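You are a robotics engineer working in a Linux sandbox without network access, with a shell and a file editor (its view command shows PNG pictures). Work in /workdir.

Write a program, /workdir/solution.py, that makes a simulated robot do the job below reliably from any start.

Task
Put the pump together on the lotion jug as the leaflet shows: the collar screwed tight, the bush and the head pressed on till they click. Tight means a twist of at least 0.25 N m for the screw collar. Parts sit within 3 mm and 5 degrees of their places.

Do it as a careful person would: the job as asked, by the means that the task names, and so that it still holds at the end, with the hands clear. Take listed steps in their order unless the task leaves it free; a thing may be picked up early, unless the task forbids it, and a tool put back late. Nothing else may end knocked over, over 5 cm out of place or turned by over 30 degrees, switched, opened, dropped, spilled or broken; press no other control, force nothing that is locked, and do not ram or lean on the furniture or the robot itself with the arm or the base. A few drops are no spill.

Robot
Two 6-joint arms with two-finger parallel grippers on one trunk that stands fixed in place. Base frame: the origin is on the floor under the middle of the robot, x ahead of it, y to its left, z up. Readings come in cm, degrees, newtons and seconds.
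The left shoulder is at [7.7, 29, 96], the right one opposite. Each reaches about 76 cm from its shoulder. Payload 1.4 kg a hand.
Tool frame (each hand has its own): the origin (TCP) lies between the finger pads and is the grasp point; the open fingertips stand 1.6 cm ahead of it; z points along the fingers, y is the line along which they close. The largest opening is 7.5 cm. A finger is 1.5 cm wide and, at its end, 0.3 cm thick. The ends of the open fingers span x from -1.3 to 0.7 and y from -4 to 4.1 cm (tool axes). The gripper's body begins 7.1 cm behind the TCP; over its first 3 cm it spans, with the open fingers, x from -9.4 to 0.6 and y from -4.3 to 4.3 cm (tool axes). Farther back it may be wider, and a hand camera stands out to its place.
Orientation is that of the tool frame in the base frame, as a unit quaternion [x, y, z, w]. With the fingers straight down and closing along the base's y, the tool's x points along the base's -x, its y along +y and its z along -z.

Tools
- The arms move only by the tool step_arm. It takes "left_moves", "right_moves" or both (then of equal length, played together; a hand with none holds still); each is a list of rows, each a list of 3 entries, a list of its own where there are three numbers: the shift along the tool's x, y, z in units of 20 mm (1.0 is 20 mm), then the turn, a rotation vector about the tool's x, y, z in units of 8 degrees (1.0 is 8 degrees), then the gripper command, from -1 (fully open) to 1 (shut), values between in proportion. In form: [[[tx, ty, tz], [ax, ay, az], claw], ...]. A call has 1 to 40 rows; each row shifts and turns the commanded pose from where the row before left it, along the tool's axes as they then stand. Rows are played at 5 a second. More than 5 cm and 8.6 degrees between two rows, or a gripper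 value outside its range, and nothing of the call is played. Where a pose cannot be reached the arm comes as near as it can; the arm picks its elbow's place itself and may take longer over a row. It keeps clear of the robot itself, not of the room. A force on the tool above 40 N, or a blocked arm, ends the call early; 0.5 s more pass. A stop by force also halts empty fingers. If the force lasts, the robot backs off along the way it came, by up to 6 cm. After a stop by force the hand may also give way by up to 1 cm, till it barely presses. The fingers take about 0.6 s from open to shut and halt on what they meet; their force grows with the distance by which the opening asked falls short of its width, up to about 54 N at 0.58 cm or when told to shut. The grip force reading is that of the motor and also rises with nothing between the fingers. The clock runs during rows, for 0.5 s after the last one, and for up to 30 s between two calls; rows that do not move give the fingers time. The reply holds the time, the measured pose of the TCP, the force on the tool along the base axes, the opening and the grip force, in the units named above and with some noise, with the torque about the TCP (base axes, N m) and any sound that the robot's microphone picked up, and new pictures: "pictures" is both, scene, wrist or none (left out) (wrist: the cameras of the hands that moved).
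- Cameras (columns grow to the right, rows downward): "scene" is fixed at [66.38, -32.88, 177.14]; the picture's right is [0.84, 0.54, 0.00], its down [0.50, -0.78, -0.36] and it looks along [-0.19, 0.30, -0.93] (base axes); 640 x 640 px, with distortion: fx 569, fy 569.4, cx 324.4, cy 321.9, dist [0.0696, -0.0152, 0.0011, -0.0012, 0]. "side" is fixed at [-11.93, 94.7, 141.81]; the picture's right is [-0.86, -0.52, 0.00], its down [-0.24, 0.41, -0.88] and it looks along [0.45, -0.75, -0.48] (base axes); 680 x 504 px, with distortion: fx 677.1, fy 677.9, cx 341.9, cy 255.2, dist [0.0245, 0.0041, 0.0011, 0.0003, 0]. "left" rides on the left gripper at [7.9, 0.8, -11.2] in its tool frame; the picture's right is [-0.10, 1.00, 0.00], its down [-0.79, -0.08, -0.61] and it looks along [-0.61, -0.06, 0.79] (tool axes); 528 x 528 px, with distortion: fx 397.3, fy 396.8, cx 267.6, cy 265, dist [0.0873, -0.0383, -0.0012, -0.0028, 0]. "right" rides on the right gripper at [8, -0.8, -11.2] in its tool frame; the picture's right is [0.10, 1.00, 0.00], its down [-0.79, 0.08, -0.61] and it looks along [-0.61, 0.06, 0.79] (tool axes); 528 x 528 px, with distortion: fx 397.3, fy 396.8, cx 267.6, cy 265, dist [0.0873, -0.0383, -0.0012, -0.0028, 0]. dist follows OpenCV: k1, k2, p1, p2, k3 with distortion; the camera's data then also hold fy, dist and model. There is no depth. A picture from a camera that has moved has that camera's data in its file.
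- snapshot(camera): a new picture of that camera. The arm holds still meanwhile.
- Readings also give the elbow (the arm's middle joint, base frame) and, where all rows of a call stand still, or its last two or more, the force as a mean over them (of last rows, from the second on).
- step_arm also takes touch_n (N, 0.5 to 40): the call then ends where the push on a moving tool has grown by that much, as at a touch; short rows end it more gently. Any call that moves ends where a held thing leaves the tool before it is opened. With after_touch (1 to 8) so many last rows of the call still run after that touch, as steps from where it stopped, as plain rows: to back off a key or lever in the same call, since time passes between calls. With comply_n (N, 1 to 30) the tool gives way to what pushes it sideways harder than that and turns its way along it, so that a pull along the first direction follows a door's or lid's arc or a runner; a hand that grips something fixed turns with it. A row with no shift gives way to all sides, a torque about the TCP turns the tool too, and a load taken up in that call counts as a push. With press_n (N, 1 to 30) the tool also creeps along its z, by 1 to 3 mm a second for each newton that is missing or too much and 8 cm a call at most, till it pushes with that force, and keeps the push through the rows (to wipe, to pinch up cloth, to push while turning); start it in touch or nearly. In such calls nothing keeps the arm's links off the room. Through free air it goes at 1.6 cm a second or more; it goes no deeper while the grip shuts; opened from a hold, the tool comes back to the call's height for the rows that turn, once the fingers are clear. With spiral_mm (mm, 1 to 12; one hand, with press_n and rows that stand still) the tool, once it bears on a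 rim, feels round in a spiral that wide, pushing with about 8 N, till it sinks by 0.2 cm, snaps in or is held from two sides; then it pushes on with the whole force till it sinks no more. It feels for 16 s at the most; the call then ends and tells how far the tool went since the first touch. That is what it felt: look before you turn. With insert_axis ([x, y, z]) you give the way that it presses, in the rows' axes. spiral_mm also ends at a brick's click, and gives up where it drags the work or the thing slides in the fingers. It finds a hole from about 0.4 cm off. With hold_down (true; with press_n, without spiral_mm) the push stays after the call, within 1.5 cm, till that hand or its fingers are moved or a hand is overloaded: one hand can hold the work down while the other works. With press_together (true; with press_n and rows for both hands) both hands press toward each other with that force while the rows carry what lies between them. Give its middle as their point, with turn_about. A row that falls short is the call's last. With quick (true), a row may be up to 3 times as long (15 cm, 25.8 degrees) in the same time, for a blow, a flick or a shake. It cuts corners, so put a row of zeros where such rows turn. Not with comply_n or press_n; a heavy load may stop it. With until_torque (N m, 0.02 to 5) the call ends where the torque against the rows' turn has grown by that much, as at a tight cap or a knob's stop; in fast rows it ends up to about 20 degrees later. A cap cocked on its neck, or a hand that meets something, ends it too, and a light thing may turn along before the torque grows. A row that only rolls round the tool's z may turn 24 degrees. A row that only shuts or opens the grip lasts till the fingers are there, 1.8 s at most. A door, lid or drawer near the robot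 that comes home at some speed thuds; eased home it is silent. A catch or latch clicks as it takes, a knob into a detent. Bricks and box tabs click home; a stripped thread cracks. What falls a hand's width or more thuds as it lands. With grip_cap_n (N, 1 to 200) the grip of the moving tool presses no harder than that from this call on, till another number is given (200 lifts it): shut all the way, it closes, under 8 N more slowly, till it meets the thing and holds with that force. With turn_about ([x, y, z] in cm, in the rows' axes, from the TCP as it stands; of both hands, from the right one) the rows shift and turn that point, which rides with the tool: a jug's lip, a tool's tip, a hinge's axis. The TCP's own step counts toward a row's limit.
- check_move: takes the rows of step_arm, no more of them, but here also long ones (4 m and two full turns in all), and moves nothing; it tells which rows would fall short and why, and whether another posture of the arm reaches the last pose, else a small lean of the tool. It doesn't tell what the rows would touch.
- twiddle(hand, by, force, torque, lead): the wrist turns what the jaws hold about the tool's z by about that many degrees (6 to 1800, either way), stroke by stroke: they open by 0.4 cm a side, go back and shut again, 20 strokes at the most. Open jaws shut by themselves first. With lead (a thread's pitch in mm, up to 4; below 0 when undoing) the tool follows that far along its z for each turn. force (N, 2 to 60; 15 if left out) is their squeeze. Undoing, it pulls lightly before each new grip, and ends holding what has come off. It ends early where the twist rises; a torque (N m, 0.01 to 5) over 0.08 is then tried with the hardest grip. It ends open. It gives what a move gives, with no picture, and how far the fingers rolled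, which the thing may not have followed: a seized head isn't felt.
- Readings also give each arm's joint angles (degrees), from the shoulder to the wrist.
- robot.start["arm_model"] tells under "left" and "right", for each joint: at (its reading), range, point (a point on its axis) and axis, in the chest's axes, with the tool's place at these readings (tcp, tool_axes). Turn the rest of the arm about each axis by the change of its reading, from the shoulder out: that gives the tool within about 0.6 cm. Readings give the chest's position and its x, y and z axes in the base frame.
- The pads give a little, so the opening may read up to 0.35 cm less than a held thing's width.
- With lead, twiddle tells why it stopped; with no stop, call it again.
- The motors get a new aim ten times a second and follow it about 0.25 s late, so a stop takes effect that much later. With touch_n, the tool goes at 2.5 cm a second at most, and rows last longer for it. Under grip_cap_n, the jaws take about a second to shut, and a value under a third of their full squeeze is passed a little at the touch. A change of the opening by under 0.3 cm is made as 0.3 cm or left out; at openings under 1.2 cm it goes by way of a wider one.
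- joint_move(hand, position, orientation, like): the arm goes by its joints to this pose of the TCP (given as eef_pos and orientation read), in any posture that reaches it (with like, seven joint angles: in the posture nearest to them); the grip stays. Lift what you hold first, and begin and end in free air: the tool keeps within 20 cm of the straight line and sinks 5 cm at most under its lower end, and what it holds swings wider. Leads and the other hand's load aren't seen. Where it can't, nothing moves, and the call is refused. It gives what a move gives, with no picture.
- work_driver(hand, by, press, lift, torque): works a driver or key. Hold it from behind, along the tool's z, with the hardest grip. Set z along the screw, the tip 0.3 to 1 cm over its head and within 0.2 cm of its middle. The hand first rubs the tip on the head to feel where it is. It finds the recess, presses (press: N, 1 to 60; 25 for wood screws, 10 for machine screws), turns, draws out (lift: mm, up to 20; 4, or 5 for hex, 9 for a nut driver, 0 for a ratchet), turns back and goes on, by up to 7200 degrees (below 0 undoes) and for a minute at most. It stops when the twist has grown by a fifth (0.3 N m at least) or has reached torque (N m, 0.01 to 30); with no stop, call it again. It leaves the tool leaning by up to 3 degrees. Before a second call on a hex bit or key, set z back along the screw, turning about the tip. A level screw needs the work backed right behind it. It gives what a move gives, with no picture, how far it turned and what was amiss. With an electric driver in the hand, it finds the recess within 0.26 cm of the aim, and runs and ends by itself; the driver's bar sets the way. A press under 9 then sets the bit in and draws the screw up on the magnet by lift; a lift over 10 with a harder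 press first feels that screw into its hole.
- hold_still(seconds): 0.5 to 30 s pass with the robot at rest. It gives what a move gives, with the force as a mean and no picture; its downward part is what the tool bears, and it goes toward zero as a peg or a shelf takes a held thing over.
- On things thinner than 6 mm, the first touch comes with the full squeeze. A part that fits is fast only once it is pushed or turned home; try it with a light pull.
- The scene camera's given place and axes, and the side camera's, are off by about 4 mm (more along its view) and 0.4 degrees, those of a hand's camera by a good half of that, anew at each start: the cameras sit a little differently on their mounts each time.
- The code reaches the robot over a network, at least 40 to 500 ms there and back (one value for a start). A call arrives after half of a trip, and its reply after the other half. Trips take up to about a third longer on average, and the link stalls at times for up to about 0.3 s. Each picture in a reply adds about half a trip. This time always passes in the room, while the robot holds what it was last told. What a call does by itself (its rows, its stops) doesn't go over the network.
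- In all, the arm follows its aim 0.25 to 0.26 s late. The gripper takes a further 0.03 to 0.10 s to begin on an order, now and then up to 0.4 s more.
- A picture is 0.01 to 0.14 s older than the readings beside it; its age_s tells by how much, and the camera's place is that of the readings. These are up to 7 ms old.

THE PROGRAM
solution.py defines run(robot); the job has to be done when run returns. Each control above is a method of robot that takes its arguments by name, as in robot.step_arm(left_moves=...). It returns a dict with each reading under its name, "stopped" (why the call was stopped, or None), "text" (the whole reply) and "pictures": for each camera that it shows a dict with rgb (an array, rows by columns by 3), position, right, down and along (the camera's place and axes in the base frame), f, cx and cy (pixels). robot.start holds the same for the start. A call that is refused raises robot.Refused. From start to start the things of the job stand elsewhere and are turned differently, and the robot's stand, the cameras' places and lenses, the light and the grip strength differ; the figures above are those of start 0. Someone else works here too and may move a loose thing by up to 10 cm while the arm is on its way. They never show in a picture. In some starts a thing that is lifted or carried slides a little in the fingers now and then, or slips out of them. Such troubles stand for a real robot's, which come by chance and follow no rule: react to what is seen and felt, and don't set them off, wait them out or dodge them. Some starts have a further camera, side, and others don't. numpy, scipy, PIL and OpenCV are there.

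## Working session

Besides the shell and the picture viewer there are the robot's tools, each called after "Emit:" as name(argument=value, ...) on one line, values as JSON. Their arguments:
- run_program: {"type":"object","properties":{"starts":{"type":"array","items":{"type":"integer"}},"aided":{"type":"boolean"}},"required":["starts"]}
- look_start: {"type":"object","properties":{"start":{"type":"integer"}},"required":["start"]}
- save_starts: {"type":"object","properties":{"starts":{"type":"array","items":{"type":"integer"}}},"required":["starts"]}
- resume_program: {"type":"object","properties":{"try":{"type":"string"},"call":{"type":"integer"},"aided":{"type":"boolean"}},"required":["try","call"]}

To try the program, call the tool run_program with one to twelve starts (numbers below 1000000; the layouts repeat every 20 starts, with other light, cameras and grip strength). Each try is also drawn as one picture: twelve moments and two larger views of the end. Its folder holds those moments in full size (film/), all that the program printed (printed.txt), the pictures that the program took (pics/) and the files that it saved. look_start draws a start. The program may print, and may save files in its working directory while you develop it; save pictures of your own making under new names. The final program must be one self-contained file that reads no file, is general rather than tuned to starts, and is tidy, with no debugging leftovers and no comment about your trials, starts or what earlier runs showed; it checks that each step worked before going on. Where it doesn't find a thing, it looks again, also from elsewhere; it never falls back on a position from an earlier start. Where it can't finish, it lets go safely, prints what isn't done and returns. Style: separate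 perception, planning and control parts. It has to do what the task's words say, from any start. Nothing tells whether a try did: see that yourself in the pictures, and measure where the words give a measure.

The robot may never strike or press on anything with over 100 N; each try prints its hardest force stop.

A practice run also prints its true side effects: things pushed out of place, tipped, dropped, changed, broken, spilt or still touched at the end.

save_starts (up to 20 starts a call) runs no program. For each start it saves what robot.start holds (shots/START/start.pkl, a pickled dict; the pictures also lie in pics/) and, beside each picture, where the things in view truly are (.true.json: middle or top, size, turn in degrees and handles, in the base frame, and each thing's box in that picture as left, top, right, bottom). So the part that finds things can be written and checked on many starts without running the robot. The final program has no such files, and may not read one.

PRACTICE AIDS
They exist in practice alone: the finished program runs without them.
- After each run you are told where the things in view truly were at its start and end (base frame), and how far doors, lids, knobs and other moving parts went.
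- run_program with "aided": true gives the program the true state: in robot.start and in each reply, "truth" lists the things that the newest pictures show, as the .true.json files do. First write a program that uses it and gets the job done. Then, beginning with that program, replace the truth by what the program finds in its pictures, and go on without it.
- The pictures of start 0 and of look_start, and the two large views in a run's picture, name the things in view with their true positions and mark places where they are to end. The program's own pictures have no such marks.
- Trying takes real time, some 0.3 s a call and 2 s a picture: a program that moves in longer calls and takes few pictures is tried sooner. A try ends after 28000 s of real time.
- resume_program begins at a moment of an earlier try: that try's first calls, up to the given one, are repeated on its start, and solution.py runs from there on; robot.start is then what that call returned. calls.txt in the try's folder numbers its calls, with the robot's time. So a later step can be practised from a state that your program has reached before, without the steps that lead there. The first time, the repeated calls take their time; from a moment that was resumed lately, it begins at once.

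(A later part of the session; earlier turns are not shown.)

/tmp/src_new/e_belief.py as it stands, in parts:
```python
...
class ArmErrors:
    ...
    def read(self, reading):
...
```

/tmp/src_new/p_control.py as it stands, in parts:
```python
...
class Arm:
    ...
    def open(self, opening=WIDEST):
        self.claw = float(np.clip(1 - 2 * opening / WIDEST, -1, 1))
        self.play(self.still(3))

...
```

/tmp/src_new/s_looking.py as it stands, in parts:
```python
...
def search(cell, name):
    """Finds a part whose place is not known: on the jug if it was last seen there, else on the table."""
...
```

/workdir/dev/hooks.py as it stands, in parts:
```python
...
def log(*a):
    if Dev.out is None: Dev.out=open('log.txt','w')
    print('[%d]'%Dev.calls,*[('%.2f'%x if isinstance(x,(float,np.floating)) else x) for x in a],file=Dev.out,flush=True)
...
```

```bash
cd /workdir; cp -r src src_v5; grep -n "CHECKPOINT\|SOUND\|SETBACK\|pressed\|rests\|stroke\|STOPPED" runs/034_start279/log.txt | sed -n 1,110p | cut -c1-170
```

```text
20:[17] CHECKPOINT survey 17 real 118 cpu 19
22:[17] CHECKPOINT before take gasket 17 real 127 cpu 20
30:[28] CHECKPOINT before put_on gasket 28 real 143 cpu 22
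39:[40] rests gasket height -0.01 miss [0.04 0.08 0.  ] turn 0.31
40:[40] CHECKPOINT gasket 40 real 163 cpu 24
42:[40] CHECKPOINT before take barrel 40 real 182 cpu 29
50:[52] CHECKPOINT before put_on barrel 52 real 196 cpu 30
65:[72] rests barrel height 0.01 miss [-0.08  0.17  0.  ] turn 2.39
66:[72] CHECKPOINT barrel 72 real 226 cpu 34
68:[72] CHECKPOINT before take steel ball 72 real 230 cpu 36
76:[84] CHECKPOINT before put_on steel ball 84 real 242 cpu 37
84:[96] rests steel ball height -0.00 miss [ 0. -0.  0.] turn 0.00
85:[96] CHECKPOINT steel ball 96 real 258 cpu 39
87:[96] CHECKPOINT before take spring 96 real 259 cpu 40
95:[108] CHECKPOINT before put_on spring 108 real 271 cpu 41
107:[123] rests spring height 0.00 miss [0. 0. 0.] turn 0.00
108:[123] CHECKPOINT spring 123 real 293 cpu 44
110:[123] CHECKPOINT before take piston 123 real 293 cpu 44
118:[135] CHECKPOINT before put_on piston 135 real 304 cpu 45
133:[154] rests piston height 0.03 miss [ 0.04 -0.01  0.  ] turn 0.82
134:[154] CHECKPOINT piston 154 real 331 cpu 48
136:[154] CHECKPOINT before take bush 154 real 331 cpu 48
144:[165] CHECKPOINT before put_on bush 165 real 342 cpu 49
162:[189] rests bush height 0.10 miss [ 0.35 -0.05  0.  ] turn 2.81
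163:[189] CHECKPOINT before press_home bush 189 real 377 cpu 52
169:[205] SOUND snap
172:[211] pressed ['snap'] 0.05
173:[211] CHECKPOINT bush 211 real 400 cpu 54
175:[211] CHECKPOINT before take collar 211 real 400 cpu 54
183:[223] CHECKPOINT before put_on collar 223 real 411 cpu 55
204:[249] rests collar height 1.00 miss [-0.12 -0.09  0.  ] turn 0.23
205:[249] CHECKPOINT before screw_tight collar 249 real 450 cpu 60
209:[261] stroke 1.00 False tilt 0.27
212:[269] stroke 0.92 False tilt 0.21
215:[276] stroke 0.86 False tilt 0.37
218:[284] stroke 0.74 False tilt 0.27
221:[292] stroke 0.66 False tilt 0.25
224:[300] stroke 0.56 False tilt 0.26
227:[308] stroke 0.47 False tilt 0.17
230:[316] stroke 0.40 False tilt 0.20
233:[324] stroke 0.30 False tilt 0.22
236:[332] stroke 0.22 False tilt 0.21
239:[340] stroke 0.10 False tilt 0.31
242:[348] STOPPED stopped in row 13 (right hand): the torque grew by the amount asked; the commanded pose is now the measured one
243:[348] stroke 0.04 True tilt 0.43
249:[356] CHECKPOINT collar 356 real 669 cpu 69
251:[356] CHECKPOINT before take blue ball 356 real 670 cpu 70
259:[369] CHECKPOINT before put_on blue ball 369 real 680 cpu 71
274:[389] rests blue ball height 0.00 miss [0. 0. 0.] turn 0.00
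275:[389] CHECKPOINT blue ball 389 real 703 cpu 74
277:[389] CHECKPOINT before take clip 389 real 703 cpu 74
285:[400] CHECKPOINT before put_on clip 400 real 713 cpu 75
300:[419] rests clip height -0.02 miss [-0.08 -0.05  0.  ] turn 0.83
301:[419] CHECKPOINT clip 419 real 738 cpu 78
303:[419] CHECKPOINT before take head 419 real 739 cpu 79
311:[431] CHECKPOINT before put_on head 431 real 750 cpu 79
320:[452] SOUND pop
324:[456] rests head height 0.32 miss [-0.11 -0.01  0.  ] turn 1.43
325:[456] CHECKPOINT before press_home head 456 real 832 cpu 82
331:[471] SOUND snap
334:[483] pressed ['pop', 'snap'] -0.04
335:[483] SETBACK head the head has not clicked
336:[486] CHECKPOINT before press_home head 486 real 875 cpu 84
344:[512] pressed ['pop', 'snap'] -0.05
345:[512] SETBACK head the head has not clicked
346:[515] CHECKPOINT before press_home head 515 real 918 cpu 87
354:[542] pressed ['pop', 'snap'] -0.05
355:[542] SETBACK head the head has not clicked
356:[545] CHECKPOINT before press_home head 545 real 961 cpu 89
364:[570] pressed ['pop', 'snap'] -0.04
365:[570] SETBACK head the head has not clicked
366:[573] CHECKPOINT before press_home head 573 real 1004 cpu 91
374:[599] pressed ['pop', 'snap'] -0.05
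375:[599] SETBACK head the head has not clicked
376:[602] CHECKPOINT before press_home head 602 real 1046 cpu 93
384:[628] pressed ['pop', 'snap'] -0.03
385:[628] SETBACK head the head has not clicked
386:[631] CHECKPOINT before press_home head 631 real 1091 cpu 95
394:[656] pressed ['pop', 'snap'] -0.04
395:[656] SETBACK head the head has not clicked
396:[659] CHECKPOINT before press_home head 659 real 1131 cpu 97
404:[685] pressed ['pop', 'snap'] -0.05
405:[685] SETBACK head the head has not clicked
406:[688] CHECKPOINT before press_home head 688 real 1170 cpu 99
414:[715] pressed ['pop', 'snap'] -0.06
415:[715] SETBACK head the head has not clicked
416:[718] CHECKPOINT before press_home head 718 real 1208 cpu 100
424:[745] pressed ['pop', 'snap'] -0.05
425:[745] SETBACK head the head has not clicked
426:[748] CHECKPOINT before press_home head 748 real 1246 cpu 102
434:[775] pressed ['pop', 'snap'] -0.05
435:[775] SETBACK head the head has not clicked
436:[778] CHECKPOINT before press_home head 778 real 1279 cpu 104
444:[805] pressed ['pop', 'snap'] -0.06
445:[805] SETBACK head the head has not clicked
446:[808] CHECKPOINT before press_home head 808 real 1313 cpu 107
454:[834] pressed ['pop', 'snap'] -0.05
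455:[834] SETBACK head the head has not clicked
456:[837] CHECKPOINT before press_home head 837 real 1345 cpu 109
464:[863] pressed ['pop', 'snap'] -0.04
465:[863] SETBACK head the head has not clicked
466:[866] CHECKPOINT before press_home head 866 real 1382 cpu 111
474:[891] pressed ['pop', 'snap'] -0.07
475:[891] SETBACK head the head has not clicked
476:[894] CHECKPOINT before press_home head 894 real 1416 cpu 113
484:[921] pressed ['pop', 'snap'] -0.06
485:[921] SETBACK head the head has not clicked
486:[924] CHECKPOINT before press_home head 924 real 1455 cpu 115
494:[950] pressed ['pop', 'snap'] -0.05
495:[950] SETBACK head the head has not clicked
```

```bash
cd /workdir; cat src/p_control.py src/s_looking.py
```

```text
# ======================================================================================
# Control: moving an arm and working its gripper
# ======================================================================================

PARKS = ((28, 45, 100), (12, 58, 104))      # places for the left hand; the right hand's are opposite
FIRMEST = 54.0                              # N of grip


class Setback(Exception):
    """A move or a check has failed, and the step has to be taken up afresh."""


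class Impasse(Exception):
    """The job cannot go on."""


class Arm:
    """One arm. Its rows lead each joint by as much as friction holds that joint back."""

    DEAD_BAND = np.array([0.16, 0.25, 0.22, 0.45, 0.42, 0.56]) * DEG
    STIFFNESS = np.array([270, 270, 310, 12.7, 12.7, 9.0])      # N m per radian

    def __init__(self, robot, scene, hand):
        self.robot, self.scene, self.hand, self.model = robot, scene, hand, scene.arms[hand]
        self.aim, self.claw, self.gripped = self.model.q, -1.0, 0.0

    @property
    def tool(self):
        return self.scene.pose(self.hand)

    @property
    def opening(self):
        return self.scene.openings[self.hand]

    def still(self, count):
        return [[[0.0] * 3, [0.0] * 3, self.claw]] * count

    def play(self, rows, blocked=False, **options):
        for first in range(0, len(rows), 40):
            try:
                reply = self.robot.step_arm(**{self.hand + "_moves": rows[first:first + 40]}, pictures="none", **options)
            except self.robot.Refused as refusal:
                raise Setback(f"a move was refused: {refusal}") from refusal
            self.scene.note(reply)
            if "hand out of reach" in reply["text"] and not blocked:
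                self.aim = self.model.q
                raise Setback("the arm has fallen short of a pose")
            if reply["stopped"]:
                break
        if reply["stopped"]:
            self.aim = self.model.q
        return reply

    def rows_to(self, aim):
        """Rows that take the aim of the joints straight to a new one."""
        chain, rows = self.model.chain, []
        whole = gap(chain.pose(self.aim), chain.pose(aim))
        for following in np.linspace(self.aim, aim, int(max(size(whole[:3]) / 3.5, size(whole[3:]) / (7 * DEG))) + 2)[1:]:
            change, self.aim = inv(chain.pose(self.aim)) @ chain.pose(following), following
            rows.append([(change[:3, 3] / 2).tolist(), (rot_vector(change) / (8 * DEG)).tolist(), self.claw])
        return rows

    def rows(self, waypoints):
        """Rows that take the joints through the waypoints."""
        chain, q, rows = self.model.chain, self.model.q, []
        lead = self.aim - q
        for waypoint in waypoints:
            step = np.abs(chain.jacobian(q) * (waypoint - q))
            whole = gap(chain.pose(q), chain.pose(waypoint))
            count = max(np.linalg.norm(whole[:3]) / 2.5, np.linalg.norm(whole[3:]) / (5 * DEG), step[3:].max() / (4 * DEG))
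            for following in np.linspace(q, waypoint, int(count) + 2)[1:]:
                pull = np.minimum(1, np.abs(following - q) / (0.25 * self.DEAD_BAND))
                lead = lead + pull * (np.sign(following - q) * self.DEAD_BAND - lead)
                rows += self.rows_to(following + lead)
                q = following
        return rows

    def waypoints(self, poses):
        q, room = self.model.solve(np.array([self.tool, *poses]))
        if room[1:].min() < min(room[0], 0) - 2 * DEG:
            raise Setback("a pose is out of reach")
        return q[1:] - q[0] + self.model.q

    def line(self, goal, pace):
        """Poses along a straight line to the goal, a pace apart."""
        step = gap(self.tool, goal)
        count = int(max(np.linalg.norm(step[:3]), 15 * np.linalg.norm(step[3:])) / pace) + 1
        return [nudge(self.tool, step * (k + 1) / count) for k in range(count)]

    def trace(self, poses, **options):
        """Moves through the poses, where meeting something is to be expected."""
        return self.play(self.rows(self.waypoints(poses)) + self.still(2), **options)

    def follow(self, waypoints):
        reply = self.play(self.rows(waypoints) + self.still(2))
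        if reply["stopped"]:
            raise Setback(reply["stopped"])
        miss = waypoints[-1] - self.model.q
        self.aim = self.model.q + np.clip(self.aim - self.model.q - 0.3 * miss, -1.4 * self.DEAD_BAND, 1.4 * self.DEAD_BAND)

    def glide(self, goal, pace=0.5):
        self.follow(self.waypoints(self.line(goal, pace)))

    def back_off(self, distance=APPROACH):
        """Draws the hand back along its fingers, as far as the arm can."""
        poses = np.array([self.tool, *self.line(backed(self.tool, distance), 0.5)])
        room = self.model.solve(poses)[1]
        poses = poses[np.cumsum(room < min(room[0], 0) - DEG) == 0]
        self.follow(self.waypoints(poses))

    def lower(self, goal):
        """Goes slowly down toward the goal. Tells whether a touch has stopped it."""
        return bool(self.trace(self.line(goal, 0.2), touch_n=10)["stopped"])

    def withdraw(self):
        """Backs off until the empty fingers, open or shut, are clear of everything."""
        room = Room(self.scene, self.hand)
        for _ in range(0 if self.scene.held_by(self.hand) else 3):
            if min(room.clearance(self.tool, width) for width in (0, self.opening)) < 1.5:
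                self.back_off(3.0)

    def press_till_click(self, point, travel):
        """Goes down by the travel and presses on a point, harder each time, and then takes the push off.

        Each joint is aimed as far past its place as the push bends it, so that the push is straight down.
        """
        self.trace(self.line(lifted(self.tool, -travel), 0.2))
        home, (_, points, axes) = self.aim, self.model.chain.links(self.model.q)
        give = np.sum(np.cross(point - points, -UP) * axes, 1) / 100 / self.STIFFNESS
        for force in range(6, 35, 4):
            if not self.scene.clicks_due or self.play(self.rows_to(home + force * give) + self.still(2))["stopped"]:
                break
        self.play(self.rows_to(home) + self.still(2))

    def twist(self, poses):
        """Strives for the poses from where the tool is. Gives the torque about the upright that resists."""
        torque = self.trace(poses, blocked=True)[self.hand + "_ft_torque"][2]
        log("twist", torque)  #dev
        return torque

    def relax(self):
        """Stops striving for a pose that the arm is kept from."""
        self.play(self.rows_to(self.model.q) + self.still(2), blocked=True)

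    def travel(self, goal):
        """Goes to these joint angles by a free route."""
        if np.abs(goal - self.model.q).max() > 1.5 * DEG:
            self.withdraw()
            self.follow(plan_route(self.scene, self.hand, goal))

    def go_to(self, tool, opening=None):
        q, room = self.model.solve(tool)
        if room < -2 * DEG:
            raise Setback("a pose is out of reach")
        if opening is not None:
            self.withdraw()
            self.open(opening)
        self.travel(q)

    def open(self, opening=WIDEST):
        self.claw = float(np.clip(1 - 2 * opening / WIDEST, -1, 1))
        self.play(self.still(3))

    def shut(self, squeeze):
        self.claw = 1.0
        self.play(self.still(6), grip_cap_n=squeeze)
        self.gripped = self.opening

    def grips(self, width):
        return max(width - 0.5, 0.4 * width) < self.opening < width + 0.3

    def holding(self):
        return self.opening > max(self.gripped - 0.6, 0.45 * self.gripped)


class Cell:
    """The robot with its arms and cameras, and the scene as it knows it."""

    def __init__(self, robot):
        self.robot, self.scene = robot, Scene(robot.start)
        self.arms = {hand: Arm(robot, self.scene, hand) for hand in HANDS}

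    def look(self, source):
        return View(self.scene, source, self.robot.snapshot(camera=source)["pictures"][source])

    def park(self, hand, spot=PARKS[0]):
        arm = self.arms[hand]
        spot = np.multiply(spot, [1, SIDES[HANDS.index(hand)], 1])
        if size(arm.tool[:3, 3] - spot) > 3:
            arm.go_to(frame(spot) @ pointing(0.45 * heading(spot - arm.model.chain.base), 10 * DEG))
# ======================================================================================
# The job 1: looking
# ======================================================================================

def observe(cell, hand):
    """Brings the scene up to date from a hand's camera. Gives the view, and what it found to be there or gone."""
    scene, view = cell.scene, cell.look(hand)
    if hand not in scene.registered and not view.register():
        raise Setback(f"the {hand} camera does not make out the workplace")
    scene.registered.add(hand)
    seen = view.study(scene.things())
    furniture = [seen[name] for name in FURNITURE]
    if False in furniture:
        jug = scene.pose("jug")
        find_workplace(cell.look("scene"))
        if size(gap(jug, scene.pose("jug"))[:3]) > 1.0:
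            raise Setback("the jug has been moved")
        if furniture.count(False) > max(1, furniture.count(True)):
            scene.belief.distrust(hand)
            scene.registered.remove(hand)
            raise Setback(f"the {hand} camera has lost its bearings")
    for name, there in seen.items():
        if there is False and scene.is_loose(name) and find_part(view, name):
            seen[name] = True
    return view, seen


def look_at(cell, hand, point, distance, lean=10, swing=0):
    """Takes a hand's camera to where it sees the point, and enters the missing parts that it shows."""
    cell.park(other(hand))
    goal = plan_view(cell.scene, hand, point, distance, lean, swing)
    if goal is None:
        return None
    cell.arms[hand].travel(goal)
    view = observe(cell, hand)[0]
    for name in PARTS:
        if not cell.scene.knows(name):
            find_part(view, name)
    return view


def overviews(cell):
    """Views of the whole table: from the fixed cameras with the arms here or there, then from the hands."""
    for spot in PARKS:
        for hand in HANDS:
            cell.park(hand, spot)
        for source in cell.scene.fixed_cameras:
            yield cell.look(source)
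    for hand, side in zip(HANDS, SIDES):
        cell.arms[hand].go_to(frame([34, 16 * side, 112]) @ pointing(-20 * side * DEG, 0))
        yield cell.look(hand)
        cell.park(hand)


def survey(cell):
    """Finds the furniture, ties both hands' cameras to it, and looks over the boards."""
    scene = cell.scene
    for hand in HANDS:
        for spot in PARKS:
            cell.park(hand, spot)
            if cell.look(hand).calibrate():
                break
    if not any(find_workplace(view) for view in overviews(cell)):
        raise Setback("the jug, its holder, the leaflet and the boards were not all found")
    for hand, name in zip(HANDS, BOARDS):
        jug, middle = apply(scene.pose("jug"), [0, 0, -2]), scene.pose(name)[:3, 3]
        for point, distance, lean in ((jug, 26, 15), (middle + [8, 0, 0], 30, 10), (middle - [7, 0, 0], 30, 0)):
            with suppress(Setback):
                look_at(cell, hand, point, distance, lean)
    for name in PARTS:
        if not scene.knows(name):
            search_table(cell, name)


def places_to_search(cell, name):
    """Where a part was last seen, where the fixed cameras show its colour, and then all the table."""
    scene = cell.scene
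    if name in scene.last_seen:
        yield np.r_[scene.last_seen[name][:2], TABLE + 1]
    for hand in HANDS:
        cell.park(hand)
    for source in scene.fixed_cameras:
        yield from likely_spots(cell.look(source), name)[:4]
    grid = table_grid((scene.front_edge() + 8, 82), (-56, 57), 16, 1.0).reshape(-1, 3)
    yield from sorted(grid, key=lambda point: (point[1] < 0, point[0], point[1]))


def nearer_hand(scene, point):
    return HANDS[int(point[1] < scene.pose("jug")[1, 3] * 0.5)]


def search_table(cell, name, swing=0):
    for point in places_to_search(cell, name):
        with suppress(Setback):
            look_at(cell, nearer_hand(cell.scene, point), point, 27, swing=swing)
        if cell.scene.knows(name):
            return True
    return False


def search(cell, name):
    """Finds a part whose place is not known: on the jug if it was last seen there, else on the table."""
    scene, neck = cell.scene, cell.scene.pose("jug")[:3, 3]
    off_axis = size((scene.last_seen[name] - neck)[:2]) if name in scene.last_seen else np.inf
    for hand in HANDS if off_axis < 3 else ():
        view = look_at(cell, hand, neck + 2 * UP, 18, 20)
        if view and see_on_jug(scene, [view], name, clear_height(scene, name)):
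            return
    for swing in (0, 50, -50):
        if search_table(cell, name, swing):
            return
        if PARTS[name].sunk and off_axis < 1.2:
            return enter_seated(scene, name)
    raise Impasse(f"the {name} is nowhere to be seen")


def see_on_jug(scene, views, name, highest, yaws=range(0, 360, 20)):
    """Looks for a part on the jug's axis, up to a height over its seat. One that has sunk out of sight is not found."""
    part, seat = PARTS[name], seat_pose(scene, name)
    if part.form == "ball":
        if not part.sunk and any(shows_at(view, name, mouth(scene, name)) for view in views):
            enter_seated(scene, name)
        return scene.knows(name)
    seats = [seat @ spin(yaw * DEG) for yaw in yaws] if part.form == "keyed" else [seat]
    heights = {0.0, *np.arange(part.waits, highest + 0.5, 0.5)}
    if find_on_jug(views, name, [lifted(pose, height) for pose in seats for height in heights]) and part.sunk:
        if apply(scene.pose(name), part.shape.corners)[:, 2].max() < mouth(scene, name)[2] + 1.0:
            enter_seated(scene, name)
    return scene.knows(name)


def enter_seated(scene, name):
    scene.belief.put(name, inv(scene.pose("jug")) @ seat_pose(scene, name), doubts(name, 0.1, 2, rolled=True), "jug")


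def take_stations(cell, hand, tools, point, opening=None):
    """Brings a hand to the first of the poses, and the other to where it sees the point, clear of all of them."""
    scene, arm = cell.scene, cell.arms[hand]
    cell.park(other(hand))
    arm.go_to(tools[0], opening)
    busy = np.vstack([bulk(scene, hand, q, arm.opening + 1) for q in arm.model.solve(np.array(tools))[0]])
    goal = plan_view(scene, other(hand), point, 17, other_bulk=busy)
    if goal is not None:
        cell.arms[other(hand)].travel(goal)
```

```bash
cd /workdir; sed -n 300,336p runs/034_start279/log.txt | cut -c1-220; dev/rr.sh 034_start279 440 484 right | cut -c1-200; cat dev/rr.sh; grep -n "def note" -A22 src/f_scene.py
```

```text
[419] rests clip height -0.02 miss [-0.08 -0.05  0.  ] turn 0.83
[419] CHECKPOINT clip 419 real 738 cpu 78
[419] head OnJug r 0.6 -22/40>12/40 h0.0 w3.8
[419] CHECKPOINT before take head 419 real 739 cpu 79
[423]   look right right board 0.81/3/143, head 0.68/3/290
[425]   look right right board 0.75/4/143, head 0.51/1/309, head 0.53/0/308
[427]   look right right board 0.76/2/129, head? 0.43/2/304, head? 0.43/1/304
[428] grasp error [ 0.11  0.07  0.23 -0.28 -0.24  0.14]
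[429] opening 3.65 3.76
[431]   look right right board 0.82/5/147, head 0.57/8/287, head 0.57/2/285
[431] head OnJug r 0.2 ->11/39 h0.0 w3.8
[431] CHECKPOINT before put_on head 431 real 750 cpu 79
[434]   look right left board 0.88/1/139, leaflet 0.61/2/257, jug 0.84/1/47, barrel 0.85/0/98, piston 0.73/1/112, bush 0.65/0/210, collar 0.75/1/142, blue ball 0.82/0/15, clip 0.74/1/218, head 0.54/0/285, head 0.55/0/284
[435]   look left right board 0.89/2/320, leaflet 0.99/1/104, jug 0.68/3/138, barrel? 0.55/0/63, piston 0.62/1/106, bush 0.71/0/140, collar 0.76/1/263, clip 0.74/0/141, head? 0.13/0/164
[438]   look right left board 0.84/1/135, leaflet 0.67/1/240, jug 0.85/2/69, barrel 0.87/0/95, piston 0.67/1/106, bush 0.62/0/210, collar 0.73/1/242, blue ball? 0.55/0/15, clip 0.74/1/217, head 0.53/0/286, head 0.53/0/28
[439]   look left right board 0.88/2/320, leaflet 0.99/1/104, jug 0.70/4/124, barrel? 0.52/0/63, piston 0.56/1/105, bush 0.71/0/140, collar 0.80/0/259, clip 0.73/0/141, head? 0.15/1/151
[439] miss [-0.08 -0.    0.  ] turn 0.30 height 0.16
[440] down 0 [-0.18 -0.13  0.  ] 0.61 probe 0.45 lean 0.40
[441]   look right left board 0.85/2/126, leaflet 0.69/1/214, jug 0.76/2/98, barrel 0.91/0/91, piston? 0.64/1/31, bush 0.76/2/231, collar 0.73/1/264, clip 0.75/2/213, head 0.23/2/284, head 0.57/2/272
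[441] down at 0.75 for 0.45
[452] SOUND pop
[455]   look left right board 0.89/2/320, leaflet 0.98/1/103, jug 0.74/5/117, barrel? 0.70/3/49, piston? 0.23/1/107, bush 0.73/0/138, collar 0.80/1/255, clip 0.61/2/141
[456]   look right left board 0.87/1/193, leaflet 0.65/1/255, jug 0.80/5/99, barrel 0.93/0/103, piston? 0.07/0/110, bush 0.50/0/202, collar 0.76/1/269, blue ball? 0.01/0/14, clip 0.49/4/216
[456]   on jug head True ['0.78/247 0.77/247', '0.65/299 0.65/299']
[456] rests head height 0.32 miss [-0.11 -0.01  0.  ] turn 1.43
[456] CHECKPOINT before press_home head 456 real 832 cpu 82
[462]   look right left board 0.82/1/320, leaflet 0.69/1/256, jug? 0.85/4/56, barrel 0.90/3/110, piston? 0.54/0/18, bush 0.67/1/197, collar 0.70/1/135, clip 0.60/1/140, head 0.79/5/282
[464]   look right left board 0.83/1/320, leaflet 0.79/2/203, jug 0.78/2/93, barrel 0.93/2/108, piston? 0.46/0/18, bush 0.65/2/223, collar 0.75/0/254, clip 0.79/2/150, head 0.78/1/285
[466]   look left right board 0.80/1/280, leaflet 0.97/2/135, jug? 0.85/0/53, barrel 0.80/2/80, piston? 0.72/0/18, bush 0.68/1/149, collar 0.81/5/235, clip 0.78/5/144, head 0.78/3/267
[467]   look right left board 0.83/1/320, leaflet 0.78/2/199, jug 0.76/2/87, barrel 0.91/0/109, piston? 0.69/0/18, bush 0.66/2/232, collar 0.74/0/256, clip 0.72/2/191, head 0.79/1/278
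[467] press error [-0.05  0.05  0.03]
[471] SOUND snap
[482]   look left right board 0.79/0/277, leaflet 0.97/2/136, jug? 0.81/1/54, barrel 0.76/1/80, piston? 0.84/10/19, bush 0.72/2/155, collar 0.79/0/234, clip 0.75/2/123, head 0.86/1/269
[483]   look right left board 0.82/1/320, leaflet 0.67/1/261, jug 0.88/2/64, barrel 0.74/1/96, bush 0.63/1/167, collar 0.68/0/102, clip 0.80/2/89, head 0.77/2/281
[483] pressed ['pop', 'snap'] -0.04
[483] SETBACK head the head has not clicked
[486] CHECKPOINT before press_home head 486 real 875 cpu 84
[440] {'right_moves': 10, , 'touch_n': 10} [52.89, -13.05, 92.93] F [-2.2, -0.4, 4.5] T [0.02, 0.07, 0.0] w 3.65 28.5  
[442] {'right_moves': 6, , 'grip_cap_n': 54.0} [52.9, -13.12, 92.91] F [-1.1, -0.3, 3.0] T [-0.02, 0.05, -0.01] w 3.63 50.3  
[443] {'right_moves': 6, } [53.0, -13.03, 92.72] F [-4.8, -0.7, 11.7] T [0.01, 0.07, 0.01] w 3.63 50.3  
[444] {'right_moves': 3, } [52.91, -13.04, 92.5] F [-5.1, -2.1, 18.1] T [-0.01, -0.02, 0.0] w 3.63 49.7  
[445] {'right_moves': 3, } [52.88, -13.08, 92.33] F [-6.4, -2.7, 23.2] T [0.05, -0.1, 0.0] w 3.63 49.8  
[446] {'right_moves': 3, } [52.68, -13.22, 91.84] F [-6.2, -1.7, 22.6] T [0.08, -0.12, -0.01] w 3.63 49.7  
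[447] {'right_moves': 3, } [52.52, -13.41, 91.45] F [-6.0, -1.4, 25.8] T [0.06, -0.2, 0.0] w 3.63 49.8  
[448] {'right_moves': 3, } [52.48, -13.39, 91.38] F [-6.8, -1.8, 27.2] T [0.13, -0.23, 0.02] w 3.63 50.4  
[449] {'right_moves': 3, } [52.38, -13.36, 91.24] F [-2.8, -1.6, 32.9] T [0.11, -0.25, 0.0] w 3.63 50.5  
[450] {'right_moves': 3, } [52.36, -13.37, 91.12] F [-6.8, -2.7, 33.5] T [0.13, -0.42, -0.02] w 3.63 50.1  
[451] {'right_moves': 3, } [52.29, -13.41, 90.98] F [-9.5, -3.1, 38.0] T [0.2, -0.45, -0.02] w 3.63 50.0  
[452] {'right_moves': 6, } [53.28, -12.92, 92.55] F [-6.8, -2.0, 4.8] T [0.0, -0.02, 0.01] w 3.63 50.1 heard: pop 
[453] {'right_moves': 3, } [53.05, -13.0, 92.2] F [-0.1, 0.1, 0.8] T [-0.02, -0.05, -0.02] w 4.71 0.0  
[454] {'right_moves': 13, } [49.97, -13.62, 95.88] F [4.2, -0.2, -1.2] T [0.03, -0.02, 0.02] w 4.71 0.1  
[457] {'left_moves': 24, } [49.93, -13.63, 95.87] F [1.6, 0.9, 0.3] T [0.06, -0.03, 0.05] w 4.71 0.1  
[458] {'right_moves': 10, } [47.85, -13.94, 98.01] F [1.8, -0.2, -0.8] T [0.05, -0.02, 0.02] w 4.71 0.1  
[459] {'right_moves': 3, } [47.76, -13.92, 98.04] F [3.8, 2.0, 0.6] T [0.0, -0.02, 0.08] w 0.0 39.3  
[460] {'right_moves': 10, } [50.19, -14.18, 100.77] F [-5.0, -1.6, -2.6] T [0.01, -0.04, -0.01] w 0.0 39.5  
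[461] {'left_moves': 24, } [50.19, -14.19, 100.78] F [-3.4, -0.8, -1.3] T [0.0, -0.04, -0.03] w 0.0 39.2  
[463] {'right_moves': 11, } [51.9, -13.63, 97.14] F [-2.3, 0.1, 0.4] T [-0.05, 0.06, -0.03] w 0.0 39.4  
[465] {'right_moves': 9, } [52.61, -13.43, 96.17] F [-0.6, 0.5, 0.8] T [0.0, 0.06, 0.0] w 0.0 39.6  
[468] {'right_moves': 3, } [52.61, -13.43, 96.15] F [0.5, -0.4, 1.8] T [-0.01, 0.04, -0.03] w 0.0 39.1  
[469] {'right_moves': 7, } [52.94, -13.31, 95.71] F [0.9, 1.0, 8.1] T [-0.04, 0.04, -0.04] w 0.0 39.5  
[470] {'right_moves': 3, } [53.01, -13.38, 95.57] F [-2.8, -1.7, 8.8] T [0.0, -0.05, 0.0] w 0.0 39.9  
[471] {'right_moves': 3, } [52.79, -13.41, 95.15] F [-0.5, 0.0, 15.9] T [-0.01, -0.04, -0.03] w 0.0 39.4 heard: snap 
[472] {'right_moves': 3, } [52.73, -13.28, 94.99] F [-3.9, -1.8, 17.4] T [0.03, -0.09, 0.03] w 0.0 39.9  
[473] {'right_moves': 3, } [52.45, -13.43, 94.69] F [-3.1, -1.6, 23.4] T [-0.01, -0.12, 0.01] w 0.0 39.9  
[474] {'right_moves': 3, } [52.29, -13.59, 94.37] F [-3.1, -1.6, 23.0] T [0.07, -0.17, -0.02] w 0.0 39.4  
[475] {'right_moves': 3, } [52.18, -13.7, 94.16] F [-3.0, -0.3, 24.4] T [0.06, -0.2, -0.03] w 0.0 39.0  
[476] {'right_moves': 3, } [52.1, -13.72, 94.05] F [0.3, 0.6, 30.5] T [0.04, -0.15, -0.01] w 0.0 39.3  
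[477] {'right_moves': 3, } [52.07, -13.8, 93.97] F [0.8, 1.0, 34.7] T [0.06, -0.24, -0.03] w 0.0 38.9  
[478] {'right_moves': 5, } [52.76, -13.37, 95.55] F [-4.7, -2.4, -1.0] T [0.0, -0.02, -0.04] w 0.0 39.0  
[479] {'right_moves': 6, } [52.68, -13.2, 96.51] F [-1.8, -0.5, -1.1] T [0.07, -0.04, -0.01] w 0.0 39.0  
[480] {'right_moves': 3, } [52.68, -13.2, 96.51] F [-1.5, -1.1, -1.2] T [0.03, -0.05, 0.03] w 0.0 39.2  
[481] {'right_moves': 13, } [50.39, -14.03, 100.95] F [2.0, 0.5, -0.7] T [0.02, -0.06, 0.01] w 0.0 39.4  
[484] {'left_moves': 3, } [50.39, -14.03, 100.97] F [1.4, 0.0, -0.8] T [0.04, -0.01, 0.01] w 0.0 39.4  
#!/bin/bash
# rr.sh RUN from to hand : compact replies
awk -v a=$2 -v b=$3 '{ if (match($0,/^\[[0-9]+\]/)) n=substr($0,2,RLENGTH-2)+0; if (n>=a && n<=b) print }' /workdir/runs/$1/replies.txt | python -c "
import sys,re
h='$4'
for l in sys.stdin:
    g=lambda k:(re.search(h+'_'+k+r': ([^|]*)',l) or [0,''])[1].strip()
    print(l[:l.index('}')+1].replace(\"'pictures': 'none'\",'').replace('step_arm ','')[:60],g('eef_pos'),'F',g('force'),'T',g('ft_torque'),'w',g('grip_width'),g('grasp_force'),(re.search(r'heard: [^|]*',l) or [''])[0].strip(),(re.search(r'stopped[^|]{0,60}',l) or [''])[0].strip())
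"
61:    def note(self, reply):
62-        for hand in HANDS:
63-            before = self.arms[hand].q
64-            self.arms[hand].read(tool_pose(reply, hand))
65-            self.belief.arm_moved(hand, np.maximum(np.abs(self.arms[hand].q - before) - 0.08 * DEG, 0))
66-            self.openings[hand] = reply[hand + "_grip_width"]
67-        for sound in filter(None, (reply.get("heard") or "").split(", ")):
68-            self.sounds.append(sound)
69-            self.clicks_due = max(self.clicks_due + (sound == "pop") - (sound == "snap"), 0)
70-
71-    def lose(self, name):
72-        self.last_seen[name] = self.pose(name)[:3, 3]
73-        self.belief.forget(name)
74-
75-    def jolt(self):
76-        """Allows for the jug and the parts on it having been touched."""
77-        self.belief.loosen("jug", spread((0.05, 0.05, 0), (0, 0, 0.6)))
78-        for name in self.assembly()[1:]:
79-            self.belief.loosen(name, doubts(name, 0.04, 0.6))
80-
81-    def pose(self, name):
82-        return self.belief.pose(name)
83-
```

```bash
cd /workdir; cat dev/snaps.py; cat src/b_parts.py
```

```text
import glob,re,sys,os
for r in sorted(sum([glob.glob('/workdir/runs/%s_*'%a) for a in sys.argv[1:]],[])):
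    L=open(r+'/log.txt',errors='replace').read();R={int(m[1]):l for l in open(r+'/replies.txt',errors='replace') if (m:=re.match(r'\[(\d+)\]',l))}
    for m in re.finditer(r'\[(\d+)\] press error (.*)\n(?:.*\n)*?\[(\d+)\] (SOUND snap|pressed)',L):
        l=R.get(int(m[3])-1) or R[int(m[3])-4];h='left' if 'left_moves' in l else 'right'
        print(os.path.basename(r),m[2],m[4],int(m[3])-int(m[1]),re.search(h+r'_force: (\[.*?\])',l)[1],re.search(h+r'_grip_width: (\S+)',l)[1],re.search(h+r'_grasp_force: (\S+)',l)[1])
# ======================================================================================
# Geometry: the pump's parts, the things around them, and the hand
# ======================================================================================

TABLE = 74.0
BOARD_THICKNESS = 0.8
NECK_HEIGHT = 12.6


def tube(inner, outer, height, x=0.0, y=0.0):
    return Lathe([(inner, 0), (outer, 0), (outer, height), (inner, height)], frame([x, y, 0]))


def rounded_square(half, corner, z):
    t = np.linspace(0, np.pi / 2, 7)
    arc = half - corner + corner * np.column_stack([np.cos(t), np.sin(t)])
    return [(sx * x, sy * y, z) for x, y in arc for sx in (1, -1) for sy in (1, -1)]


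def board(*fixtures):
    return Shape([box((-12.75, 12.75), (-12.75, 12.75), (-BOARD_THICKNESS, 0)), *fixtures], 0.2, 1.0)


BOARDS = ("left board", "right board")
FURNITURE = {
    "holder": Shape([box((-7.48, 7.48), (-7.48, 7.48), (0, 3))], 0.2, 1.0),
    "left board": board(tube(0.53, 1.05, 3.4, 6, -6), tube(1.4, 1.88, 0.47, 6, 5), tube(0, 0.79, 1.1, -4, 8),
                        tube(0.39, 0.7, 0.6, -8, 1), box((-9.2, -4.8), (-8.56, -8.04), (0, 0.8)),
                        box((-9.2, -4.8), (-5.96, -5.44), (0, 0.8))),
    "right board": board(tube(0, 0.84, 1.1, 7, -5.5), tube(0.32, 0.64, 0.6, -8, -0.5)),
    "leaflet": Shape([Hull([(x, y, z) for x, z in ((-9.65, 0), (9.65, 0), (3.8, 26.5)) for y in (-21, 21)])], 0.4, 3.0),
    "jug": Shape([Lathe([(1.73, -2.5), (2.13, -2.5), (2.13, -2.29), (2.6, -2.29), (2.6, -1.93), (2.13, -1.93),
                         (2.13, 0), (1.73, 0)]),
                  Hull(rounded_square(5.18, 2.25, -11.5) + rounded_square(5.18, 2.25, -4.0)
                       + rounded_square(5.06, 2.25, -3.1) + rounded_square(2.8, 2.7, -2.4))], 0.12, 0.6),
}


# Ranges of tint: the logarithms of red over green, of blue over green, and of brightness.
PAINTS = {
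    "red": ((0.3, 1.3), (-0.28, 0.05), (-1.6, 0.3)),
    "orange": ((0.2, 1.0), (-1.5, -0.3), (-1.8, 0.4)),
    "blue": ((-0.9, -0.08), (0.22, 1.1), (-1.5, 0.2)),
    "teal": ((-1.3, -0.3), (-0.16, 0.12), (-2.0, 0.2)),
    "white": ((-0.03, 0.08), (-0.09, 0.04), (-0.5, 1.0)),
    "grey": ((-0.035, 0.06), (-0.06, 0.04), (-1.1, 0.25)),
    "steel": ((-0.045, 0.1), (-0.12, 0.03), (-1.2, 0.8)),
    "black": ((-0.05, 0.08), (-0.07, 0.05), (-3.0, -0.65)),
}
TABLE_COLOUR, BOARD_COLOUR = np.array([0.86, 1.0, 0.91]), np.array([0.61, 0.68, 0.73])
UPRIGHT, UPSIDE_DOWN, LYING = (0, 0, -1), (0, 0, 1), (1, 0, 0)


@dataclass(frozen=True)
class Part:
    """A part in its own frame: z is up once it is fitted, and x is its front, if it has one."""
    shape: Shape
    paint: str
    rests: tuple                # the directions that can point down while it lies loose
    onto: str                   # the thing that centres it
    seat: float                 # height of its origin above the jug's rim, once fitted
    meets: float                # height above its seat at which it meets what is fitted already
    let_go: tuple               # heights above its seat at which the fingers may let go, the best first
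    grips: tuple                # (height, width) where the pads may take it, the best first
    safe: float = None          # height above its seat from which it can only slide home, where it has to be lowered
    form: str = "round"         # "round", "ball", or "keyed" where its front has to face the label
    reversible: bool = False    # either end may be up
    squeeze: float = 30.0       # N
    waits: float = 0.0          # height above its seat at which it rests until it is pressed or screwed home
    wall: float = 0.0           # where it is to be taken by its wall: how far that is from its axis
    play: float = 0.09          # how far off the axis it may come down
    pressed_at: float = None    # where it is to be pressed home: the opening between the fingertips that press
    flange: tuple = ()          # (height, radius down to which the fingertips may reach, thickness)
    sunk: bool = False          # it is out of sight once fitted
    sway: float = 180.0         # how far round from its front or back the fingers are safe to come, in degrees


PARTS = {
    "gasket": Part(
        Shape([Lathe([(1.69, -0.15), (2.2, -0.15), (2.2, 0.15), (1.69, 0.15)])], 0.08, 0.2),
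        paint="red", rests=(UPRIGHT,),
        onto="jug", seat=0.15, meets=0.0, let_go=(0.4, 0.55, 0.7), grips=((0.0, 0.6),), reversible=True, squeeze=12.0, wall=1.9, play=0.13),
    "barrel": Part(
        Shape([Lathe([(0, -6.05), (0.39, -6.05), (0.5, -5.94), (0.5, -2.12), (1.6, -1.14), (1.6, 4.75), (2.2, 4.75),
                      (2.2, 5.05), (1.6, 5.05), (1.6, 6.05), (1.45, 6.05), (1.35, 5.95), (1.35, -0.9), (0, -2.0)])]),
        paint="white", rests=((1, 0, -0.1), UPRIGHT, UPSIDE_DOWN),
        onto="jug", seat=-4.45, meets=6.05, safe=5.6, let_go=(2.8, 3.4, 4.0, 4.6), grips=((3.2, 3.2), (2.2, 3.2), (0.5, 3.2), (-4.0, 1.0)),
        flange=(4.9, 1.77, 0.3), play=0.12),
    "steel ball": Part(
        Shape([sphere(0.7)], 0.06, 0.15),
        paint="steel", rests=(UPRIGHT,),
        onto="barrel", seat=-5.4, meets=7.0, let_go=(7.9, 8.2), grips=((0.0, 1.4),), form="ball", squeeze=12.0, sunk=True, play=0.2),
    "spring": Part(
        Shape([Coil(1.16, 4.34, 0.16, 9, 0.75)]),
        paint="steel", rests=(UPRIGHT, LYING),
        onto="barrel", seat=-3.2, meets=7.05, safe=6.3, let_go=(4.8, 5.3, 5.8), grips=((1.2, 2.5),), reversible=True, squeeze=12.0, sunk=True, play=0.11),
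    "piston": Part(
        Shape([Lathe([(0, -3.5), (1.1, -3.5), (1.3, -3.3), (1.3, -2.37), (1.19, -2.25), (0.9, -2.25), (0.9, 3.5),
                      (0.65, 3.5), (0.65, 1.5), (0, 1.5)])]),
        paint="grey", rests=(UPRIGHT, (1, 0, 0.07), UPSIDE_DOWN),
        onto="barrel", seat=2.5, meets=2.6, safe=1.8, let_go=(0.2, 0.7), grips=((1.6, 1.8), (0.4, 1.8))),
    "bush": Part(
        Shape([Lathe([(0.95, -0.9), (1.22, -0.9), (1.3, -0.82), (1.3, -0.07), (1.59, -0.07), (1.59, 0.82),
                      (1.51, 0.9), (0.95, 0.9)])], 0.08, 0.2),
        paint="teal", rests=(UPRIGHT, UPSIDE_DOWN, (1, 0, -0.39), LYING),
        onto="piston", seat=1.67, meets=5.3, safe=4.3, let_go=(0.7, 1.2, 2.0), grips=((0.42, 3.2),), waits=0.17, pressed_at=2.15),
    "collar": Part(
        Shape([Lathe([(2.3, -1.15), (2.7, -1.15), (2.7, 1.03), (2.58, 1.15), (1.65, 1.15), (1.65, 0.9), (2.3, 0.9)])]),
        paint="black", rests=(UPRIGHT, UPSIDE_DOWN, LYING),
        onto="barrel", seat=-0.25, meets=2.0, safe=1.5, let_go=(1.0,), grips=((0.1, 5.4),), waits=0.95, play=0.11),
    "blue ball": Part(
        Shape([sphere(0.6)], 0.06, 0.15),
        paint="blue", rests=(UPRIGHT,),
        onto="piston", seat=5.2, meets=0.8, let_go=(1.4, 1.55, 1.7), grips=((0.0, 1.2),), form="ball", squeeze=12.0, play=0.13),
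    "clip": Part(
        Shape([Lathe([(0.955, -0.98), (1.28, -0.98), (1.28, 0.98), (0.955, 0.98)], slot=0.8),
               box((-2.37, -1.1), (-0.125, 0.125), (-0.98, 0.98))], 0.08, 0.2),
        paint="orange", rests=(UPRIGHT, (-0.49, 0.87, 0), (-0.49, -0.87, 0), (1, 0, 0)),
        onto="piston", seat=3.55, meets=3.45, safe=2.5, let_go=(0.15, 0.6), grips=((0.2, 2.56),), form="keyed", sway=30.0),
    "head": Part(
        Shape([Lathe([(0.93, -1.4), (1.25, -1.4), (1.25, 0.3), (1.88, 0.3), (1.88, 1.19), (1.2, 1.37), (0, 1.45),
                      (0, 0.1), (0.93, 0.1)]),
               rod(0.42, (1.5, 0, 0.81), (4.56, 0, 0.68)), rod(0.42, (4.46, 0, 0.78), (5.2, 0, -0.29))]),
        paint="black", rests=(UPRIGHT, (0.07, 0, 1), (0.23, 0.91, -0.35), (0.23, -0.91, -0.35)),
        onto="piston", seat=6.12, meets=1.3, safe=1.1, let_go=(0.0,), grips=((0.75, 3.76), (-0.65, 2.5)), form="keyed", waits=0.6, pressed_at=0.0),
}
PISTON_FOOT = (0, 0, -2.9)      # the point about which the piston can lean, until the bush is on
SHAPES = {**FURNITURE, **{name: part.shape for name, part in PARTS.items()}}
PAINTED = {"leaflet": "white", **{name: part.paint for name, part in PARTS.items()}}


def finger(side, length):
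    """One finger in the tool's frame, with its pad in the plane y = 0."""
    tip = [*product((0.67, -0.41), (0, 0.27), [length]), (-1.55, 0.01, 0.3)]
    middle = [(0.67, 0.03, -1), (0.57, 0.77, -1), (-2.5, 0.03, -1), (-1.9, 0.6, -1)]
    root = [(0.67, 0.33, -6.1), (0.7, 2.32, -5.1), (0.7, 2.32, -6.1), (-6.8, 0.33, -6.1), (-4.5, 2.2, -6.1)]
    return Shape([Hull(np.array(points) * [1, side, 1]) for points in (tip + middle, middle + root)], 0.1, 0.35)


SIDES = (1, -1)
WIDEST, FINGERTIP = 7.5, 1.6
FINGERS = [finger(side, FINGERTIP - 0.14) for side in SIDES]      # as they show: the very tips are rounded off
PALM = Shape([box((-9.5, 0.75), (-5.6, 5.6), (-10.0, -6.6)), box((-9.5, -3.5), (-5.6, 5.6), (-6.7, -4.8)),
              rod(3.6, (-4.4, 0, -10), (-4.4, 0, -23))], 1.0, 1.5)
CAMERA_BODY = Shape([box((-1.6, 1.6), (-1.6, 1.6), (-3.4, -0.1))], 1.0, 1.0)
LIMB = Shape([rod(4.2, (0, 0, -2), (0, 0, 28))], 2.0, 3.0)
```

```bash
cd /workdir; cat > dev/heads.py <<'E'
import glob,re,sys,os
import numpy as np
for r in sorted(sum([glob.glob('/workdir/runs/%s_*'%a) for a in sys.argv[1:]],[])):
    L=open(r+'/log.txt',errors='replace').read();R={int(m[1]):l for l in open(r+'/replies.txt',errors='replace') if (m:=re.match(r'\[(\d+)\]',l))}
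    ms=list(re.finditer(r'\[(\d+)\] head OnJug (\w) \S+ ->(\S+)',L))
    if not ms: continue
    m=ms[-1];h={'r':'right','l':'left'}[m[2]]
    d=re.compile(r'\[(\d+)\] down at (\S+)').search(L,m.end())
    if not d: continue
    k=int(d[1])+1;out=[]
    g=lambda l,key:np.array(eval(re.search(h+'_'+key+r': (\[.*?\])',l)[1]))
    p0=g(R[k],'eef_pos')
    for i in range(k+1,k+12):
        l=R.get(i)
        if not l: break
        F=g(l,'force');p=g(l,'eef_pos')-p0;w=float(re.search(h+r'_grip_width: (\S+)',l)[1])
        if w>4.2: break
        hd=re.search(r'heard: (\w+)',l)
        out.append('%.1f,%.1f,%.1f|%.0f%s'%(*p,F[2],'*'+hd[1] if hd else ''))
    print(os.path.basename(r)[:3],os.path.basename(r)[9:],h[0],m[3],d[2],' '.join(out))
E
python dev/heads.py 030 031 034
```

```text
030 222 r 163/19 0.62 0.0,0.0,-0.2|9 -0.1,0.0,-0.5|17 -0.1,-0.0,-0.9|12*snap -0.0,0.1,-0.6|-0
030 223 r -2/30 0.86 -0.0,0.0,-0.5|9 -0.1,-0.1,-0.7|14 -0.2,-0.1,-1.1|10*snap -0.1,0.1,-0.8|-3
030 227 r 27/20 0.77 0.0,0.0,-0.4|12 -0.0,-0.0,-0.6|15 -0.0,-0.1,-1.0|13*snap -0.0,-0.0,-0.8|6
030 228 l -16/42 0.99 -0.0,-0.1,-0.5|9 -0.2,-0.1,-0.8|11 -0.3,-0.1,-1.4|14*snap -0.1,-0.1,-1.0|2
030 229 r -1/30 0.86 -0.0,0.0,-0.5|11 -0.1,0.0,-0.7|14 -0.1,-0.0,-1.2|15*snap -0.0,0.0,-0.9|2
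030 230 r 42/10 0.86 -0.0,0.0,-0.5|12 -0.0,0.1,-0.7|15 -0.1,0.1,-1.1|14*snap 0.0,0.0,-0.9|0
030 232 r 42/20 0.85 0.0,-0.0,-0.4|10 -0.0,-0.0,-0.6|11 -0.1,-0.1,-1.0|11*snap -0.0,-0.1,-0.8|6
030 234 r 151/19 0.85 0.0,-0.0,-0.4|8 -0.1,0.1,-0.7|12 -0.1,0.1,-0.8|14 -0.2,0.1,-1.2|17*snap -0.0,0.1,-0.9|-0
030 235 r -3/20 0.90 -0.1,0.0,-0.4|9 -0.2,0.0,-0.6|13 -0.2,0.0,-0.8|16 -0.3,0.0,-1.2|13*snap -0.1,0.0,-0.9|1
030 237 r 11/31 0.85 0.0,0.0,-0.5|11 -0.1,-0.0,-0.8|15 -0.1,-0.0,-1.2|14*snap -0.1,0.0,-0.9|5
030 238 r 41/30 0.86 -0.0,0.0,-0.5|11 -0.1,0.1,-0.7|14 -0.2,0.1,-0.8|16 -0.2,0.0,-1.2|18*snap -0.0,0.1,-0.8|-2
031 240 r 11/30 0.94 -0.0,-0.0,-0.6|9 -0.1,-0.0,-0.8|14 -0.2,-0.1,-1.2|13*snap -0.1,-0.1,-1.0|2
031 242 r 162/20 0.93 0.0,0.0,-0.5|11 -0.1,0.0,-0.8|12 -0.1,0.0,-1.2|13*snap 0.0,0.0,-0.9|6
031 244 r 27/30 0.85 -0.0,0.0,-0.5|9 -0.1,0.0,-0.7|11 -0.2,-0.1,-1.1|11*snap -0.1,0.0,-0.9|1
031 245 r 10/30 0.95 -0.0,0.0,-0.4|8 -0.1,-0.0,-0.6|11 -0.2,-0.0,-0.8|14 -0.3,-0.2,-1.3|13*snap -0.0,-0.1,-0.8|1
031 251 r 13/42 0.70 0.1,-0.0,-0.3|7 0.0,-0.1,-0.5|15 0.0,-0.2,-0.9|14*snap 0.1,-0.1,-0.6|7
031 253 r 42/30 1.09 -0.0,0.0,-0.4|6 -0.0,-0.1,-0.7|14 -0.0,-0.1,-0.9|13 -0.1,-0.2,-1.3|12*snap 0.0,-0.0,-0.8|-2
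031 254 r 149/20 0.92 0.0,-0.0,-0.5|11 -0.1,0.0,-0.8|17 -0.1,0.1,-1.2|15*snap 0.0,0.1,-1.0|4
031 256 r 38/19 0.87 -0.0,0.0,-0.5|6 -0.1,0.0,-0.8|14 -0.1,-0.0,-0.9|16 -0.1,-0.1,-1.2|16*snap -0.1,0.1,-0.9|2
034 260 r 12/30 0.97 0.0,-0.1,-0.6|10 -0.0,-0.1,-0.9|12 -0.1,-0.1,-1.0|16 -0.2,-0.2,-1.5|18*snap 0.0,-0.1,-1.1|-1
034 261 r 29/30 0.95 0.0,0.1,-0.6|8 -0.1,0.1,-0.8|12 -0.1,0.0,-1.0|15 -0.2,-0.1,-1.4|16*snap -0.0,0.0,-1.0|2
034 265 r 12/31 0.91 -0.0,0.0,-0.4|8 0.0,-0.1,-0.7|8 -0.1,-0.0,-0.8|14 -0.3,-0.2,-1.3|17*snap -0.0,-0.1,-0.9|0
034 266 r 13/20 0.76 0.1,-0.1,-0.4|7 0.0,-0.1,-0.5|12 -0.1,-0.1,-1.0|12*snap 0.1,-0.0,-0.8|-2
034 267 r 28/20 0.86 -0.0,0.0,-0.4|8 -0.0,0.0,-0.6|9 -0.1,0.0,-0.7|16 -0.1,-0.0,-1.1|14*snap -0.1,0.1,-0.9|6
034 268 r 41/39 0.76 -0.0,0.1,-0.2|10 -0.1,0.0,-0.5|13 -0.1,-0.2,-1.0|12*snap -0.0,-0.0,-0.6|-1
034 269 r 14/29 0.90 0.0,-0.0,-0.6|12 -0.1,-0.0,-0.8|17 -0.1,-0.1,-1.2|14*snap -0.0,-0.0,-0.9|6
034 271 r 12/41 0.90 0.0,0.0,-0.5|10 -0.0,-0.1,-0.8|13 -0.1,-0.1,-1.2|16*snap 0.1,-0.0,-0.9|2
034 272 r 42/20 0.92 0.0,0.0,-0.5|8 -0.0,-0.0,-0.7|13 -0.1,-0.0,-0.8|16 -0.2,-0.1,-1.2|14*snap -0.1,0.0,-0.9|-0
034 275 r -3/20 0.94 -0.0,0.0,-0.5|7 -0.1,0.1,-0.7|11 -0.1,-0.0,-0.9|13 -0.2,0.0,-1.3|11*snap -0.1,-0.0,-0.9|-1
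034 278 r 29/30 0.86 0.0,0.0,-0.5|11 -0.1,0.0,-0.8|15 -0.2,-0.0,-1.2|12*snap -0.0,0.0,-0.9|5
034 279 r 11/39 0.75 0.1,0.1,-0.2|12 0.0,0.1,-0.4|18 -0.0,0.0,-0.6|23 -0.2,-0.1,-1.1|23 -0.4,-0.3,-1.5|26 -0.4,-0.3,-1.5|27 -0.5,-0.2,-1.7|33 -0.5,-0.2,-1.8|34 -0.6,-0.3,-1.9|38 0.4,0.2,-0.4|5*pop
```

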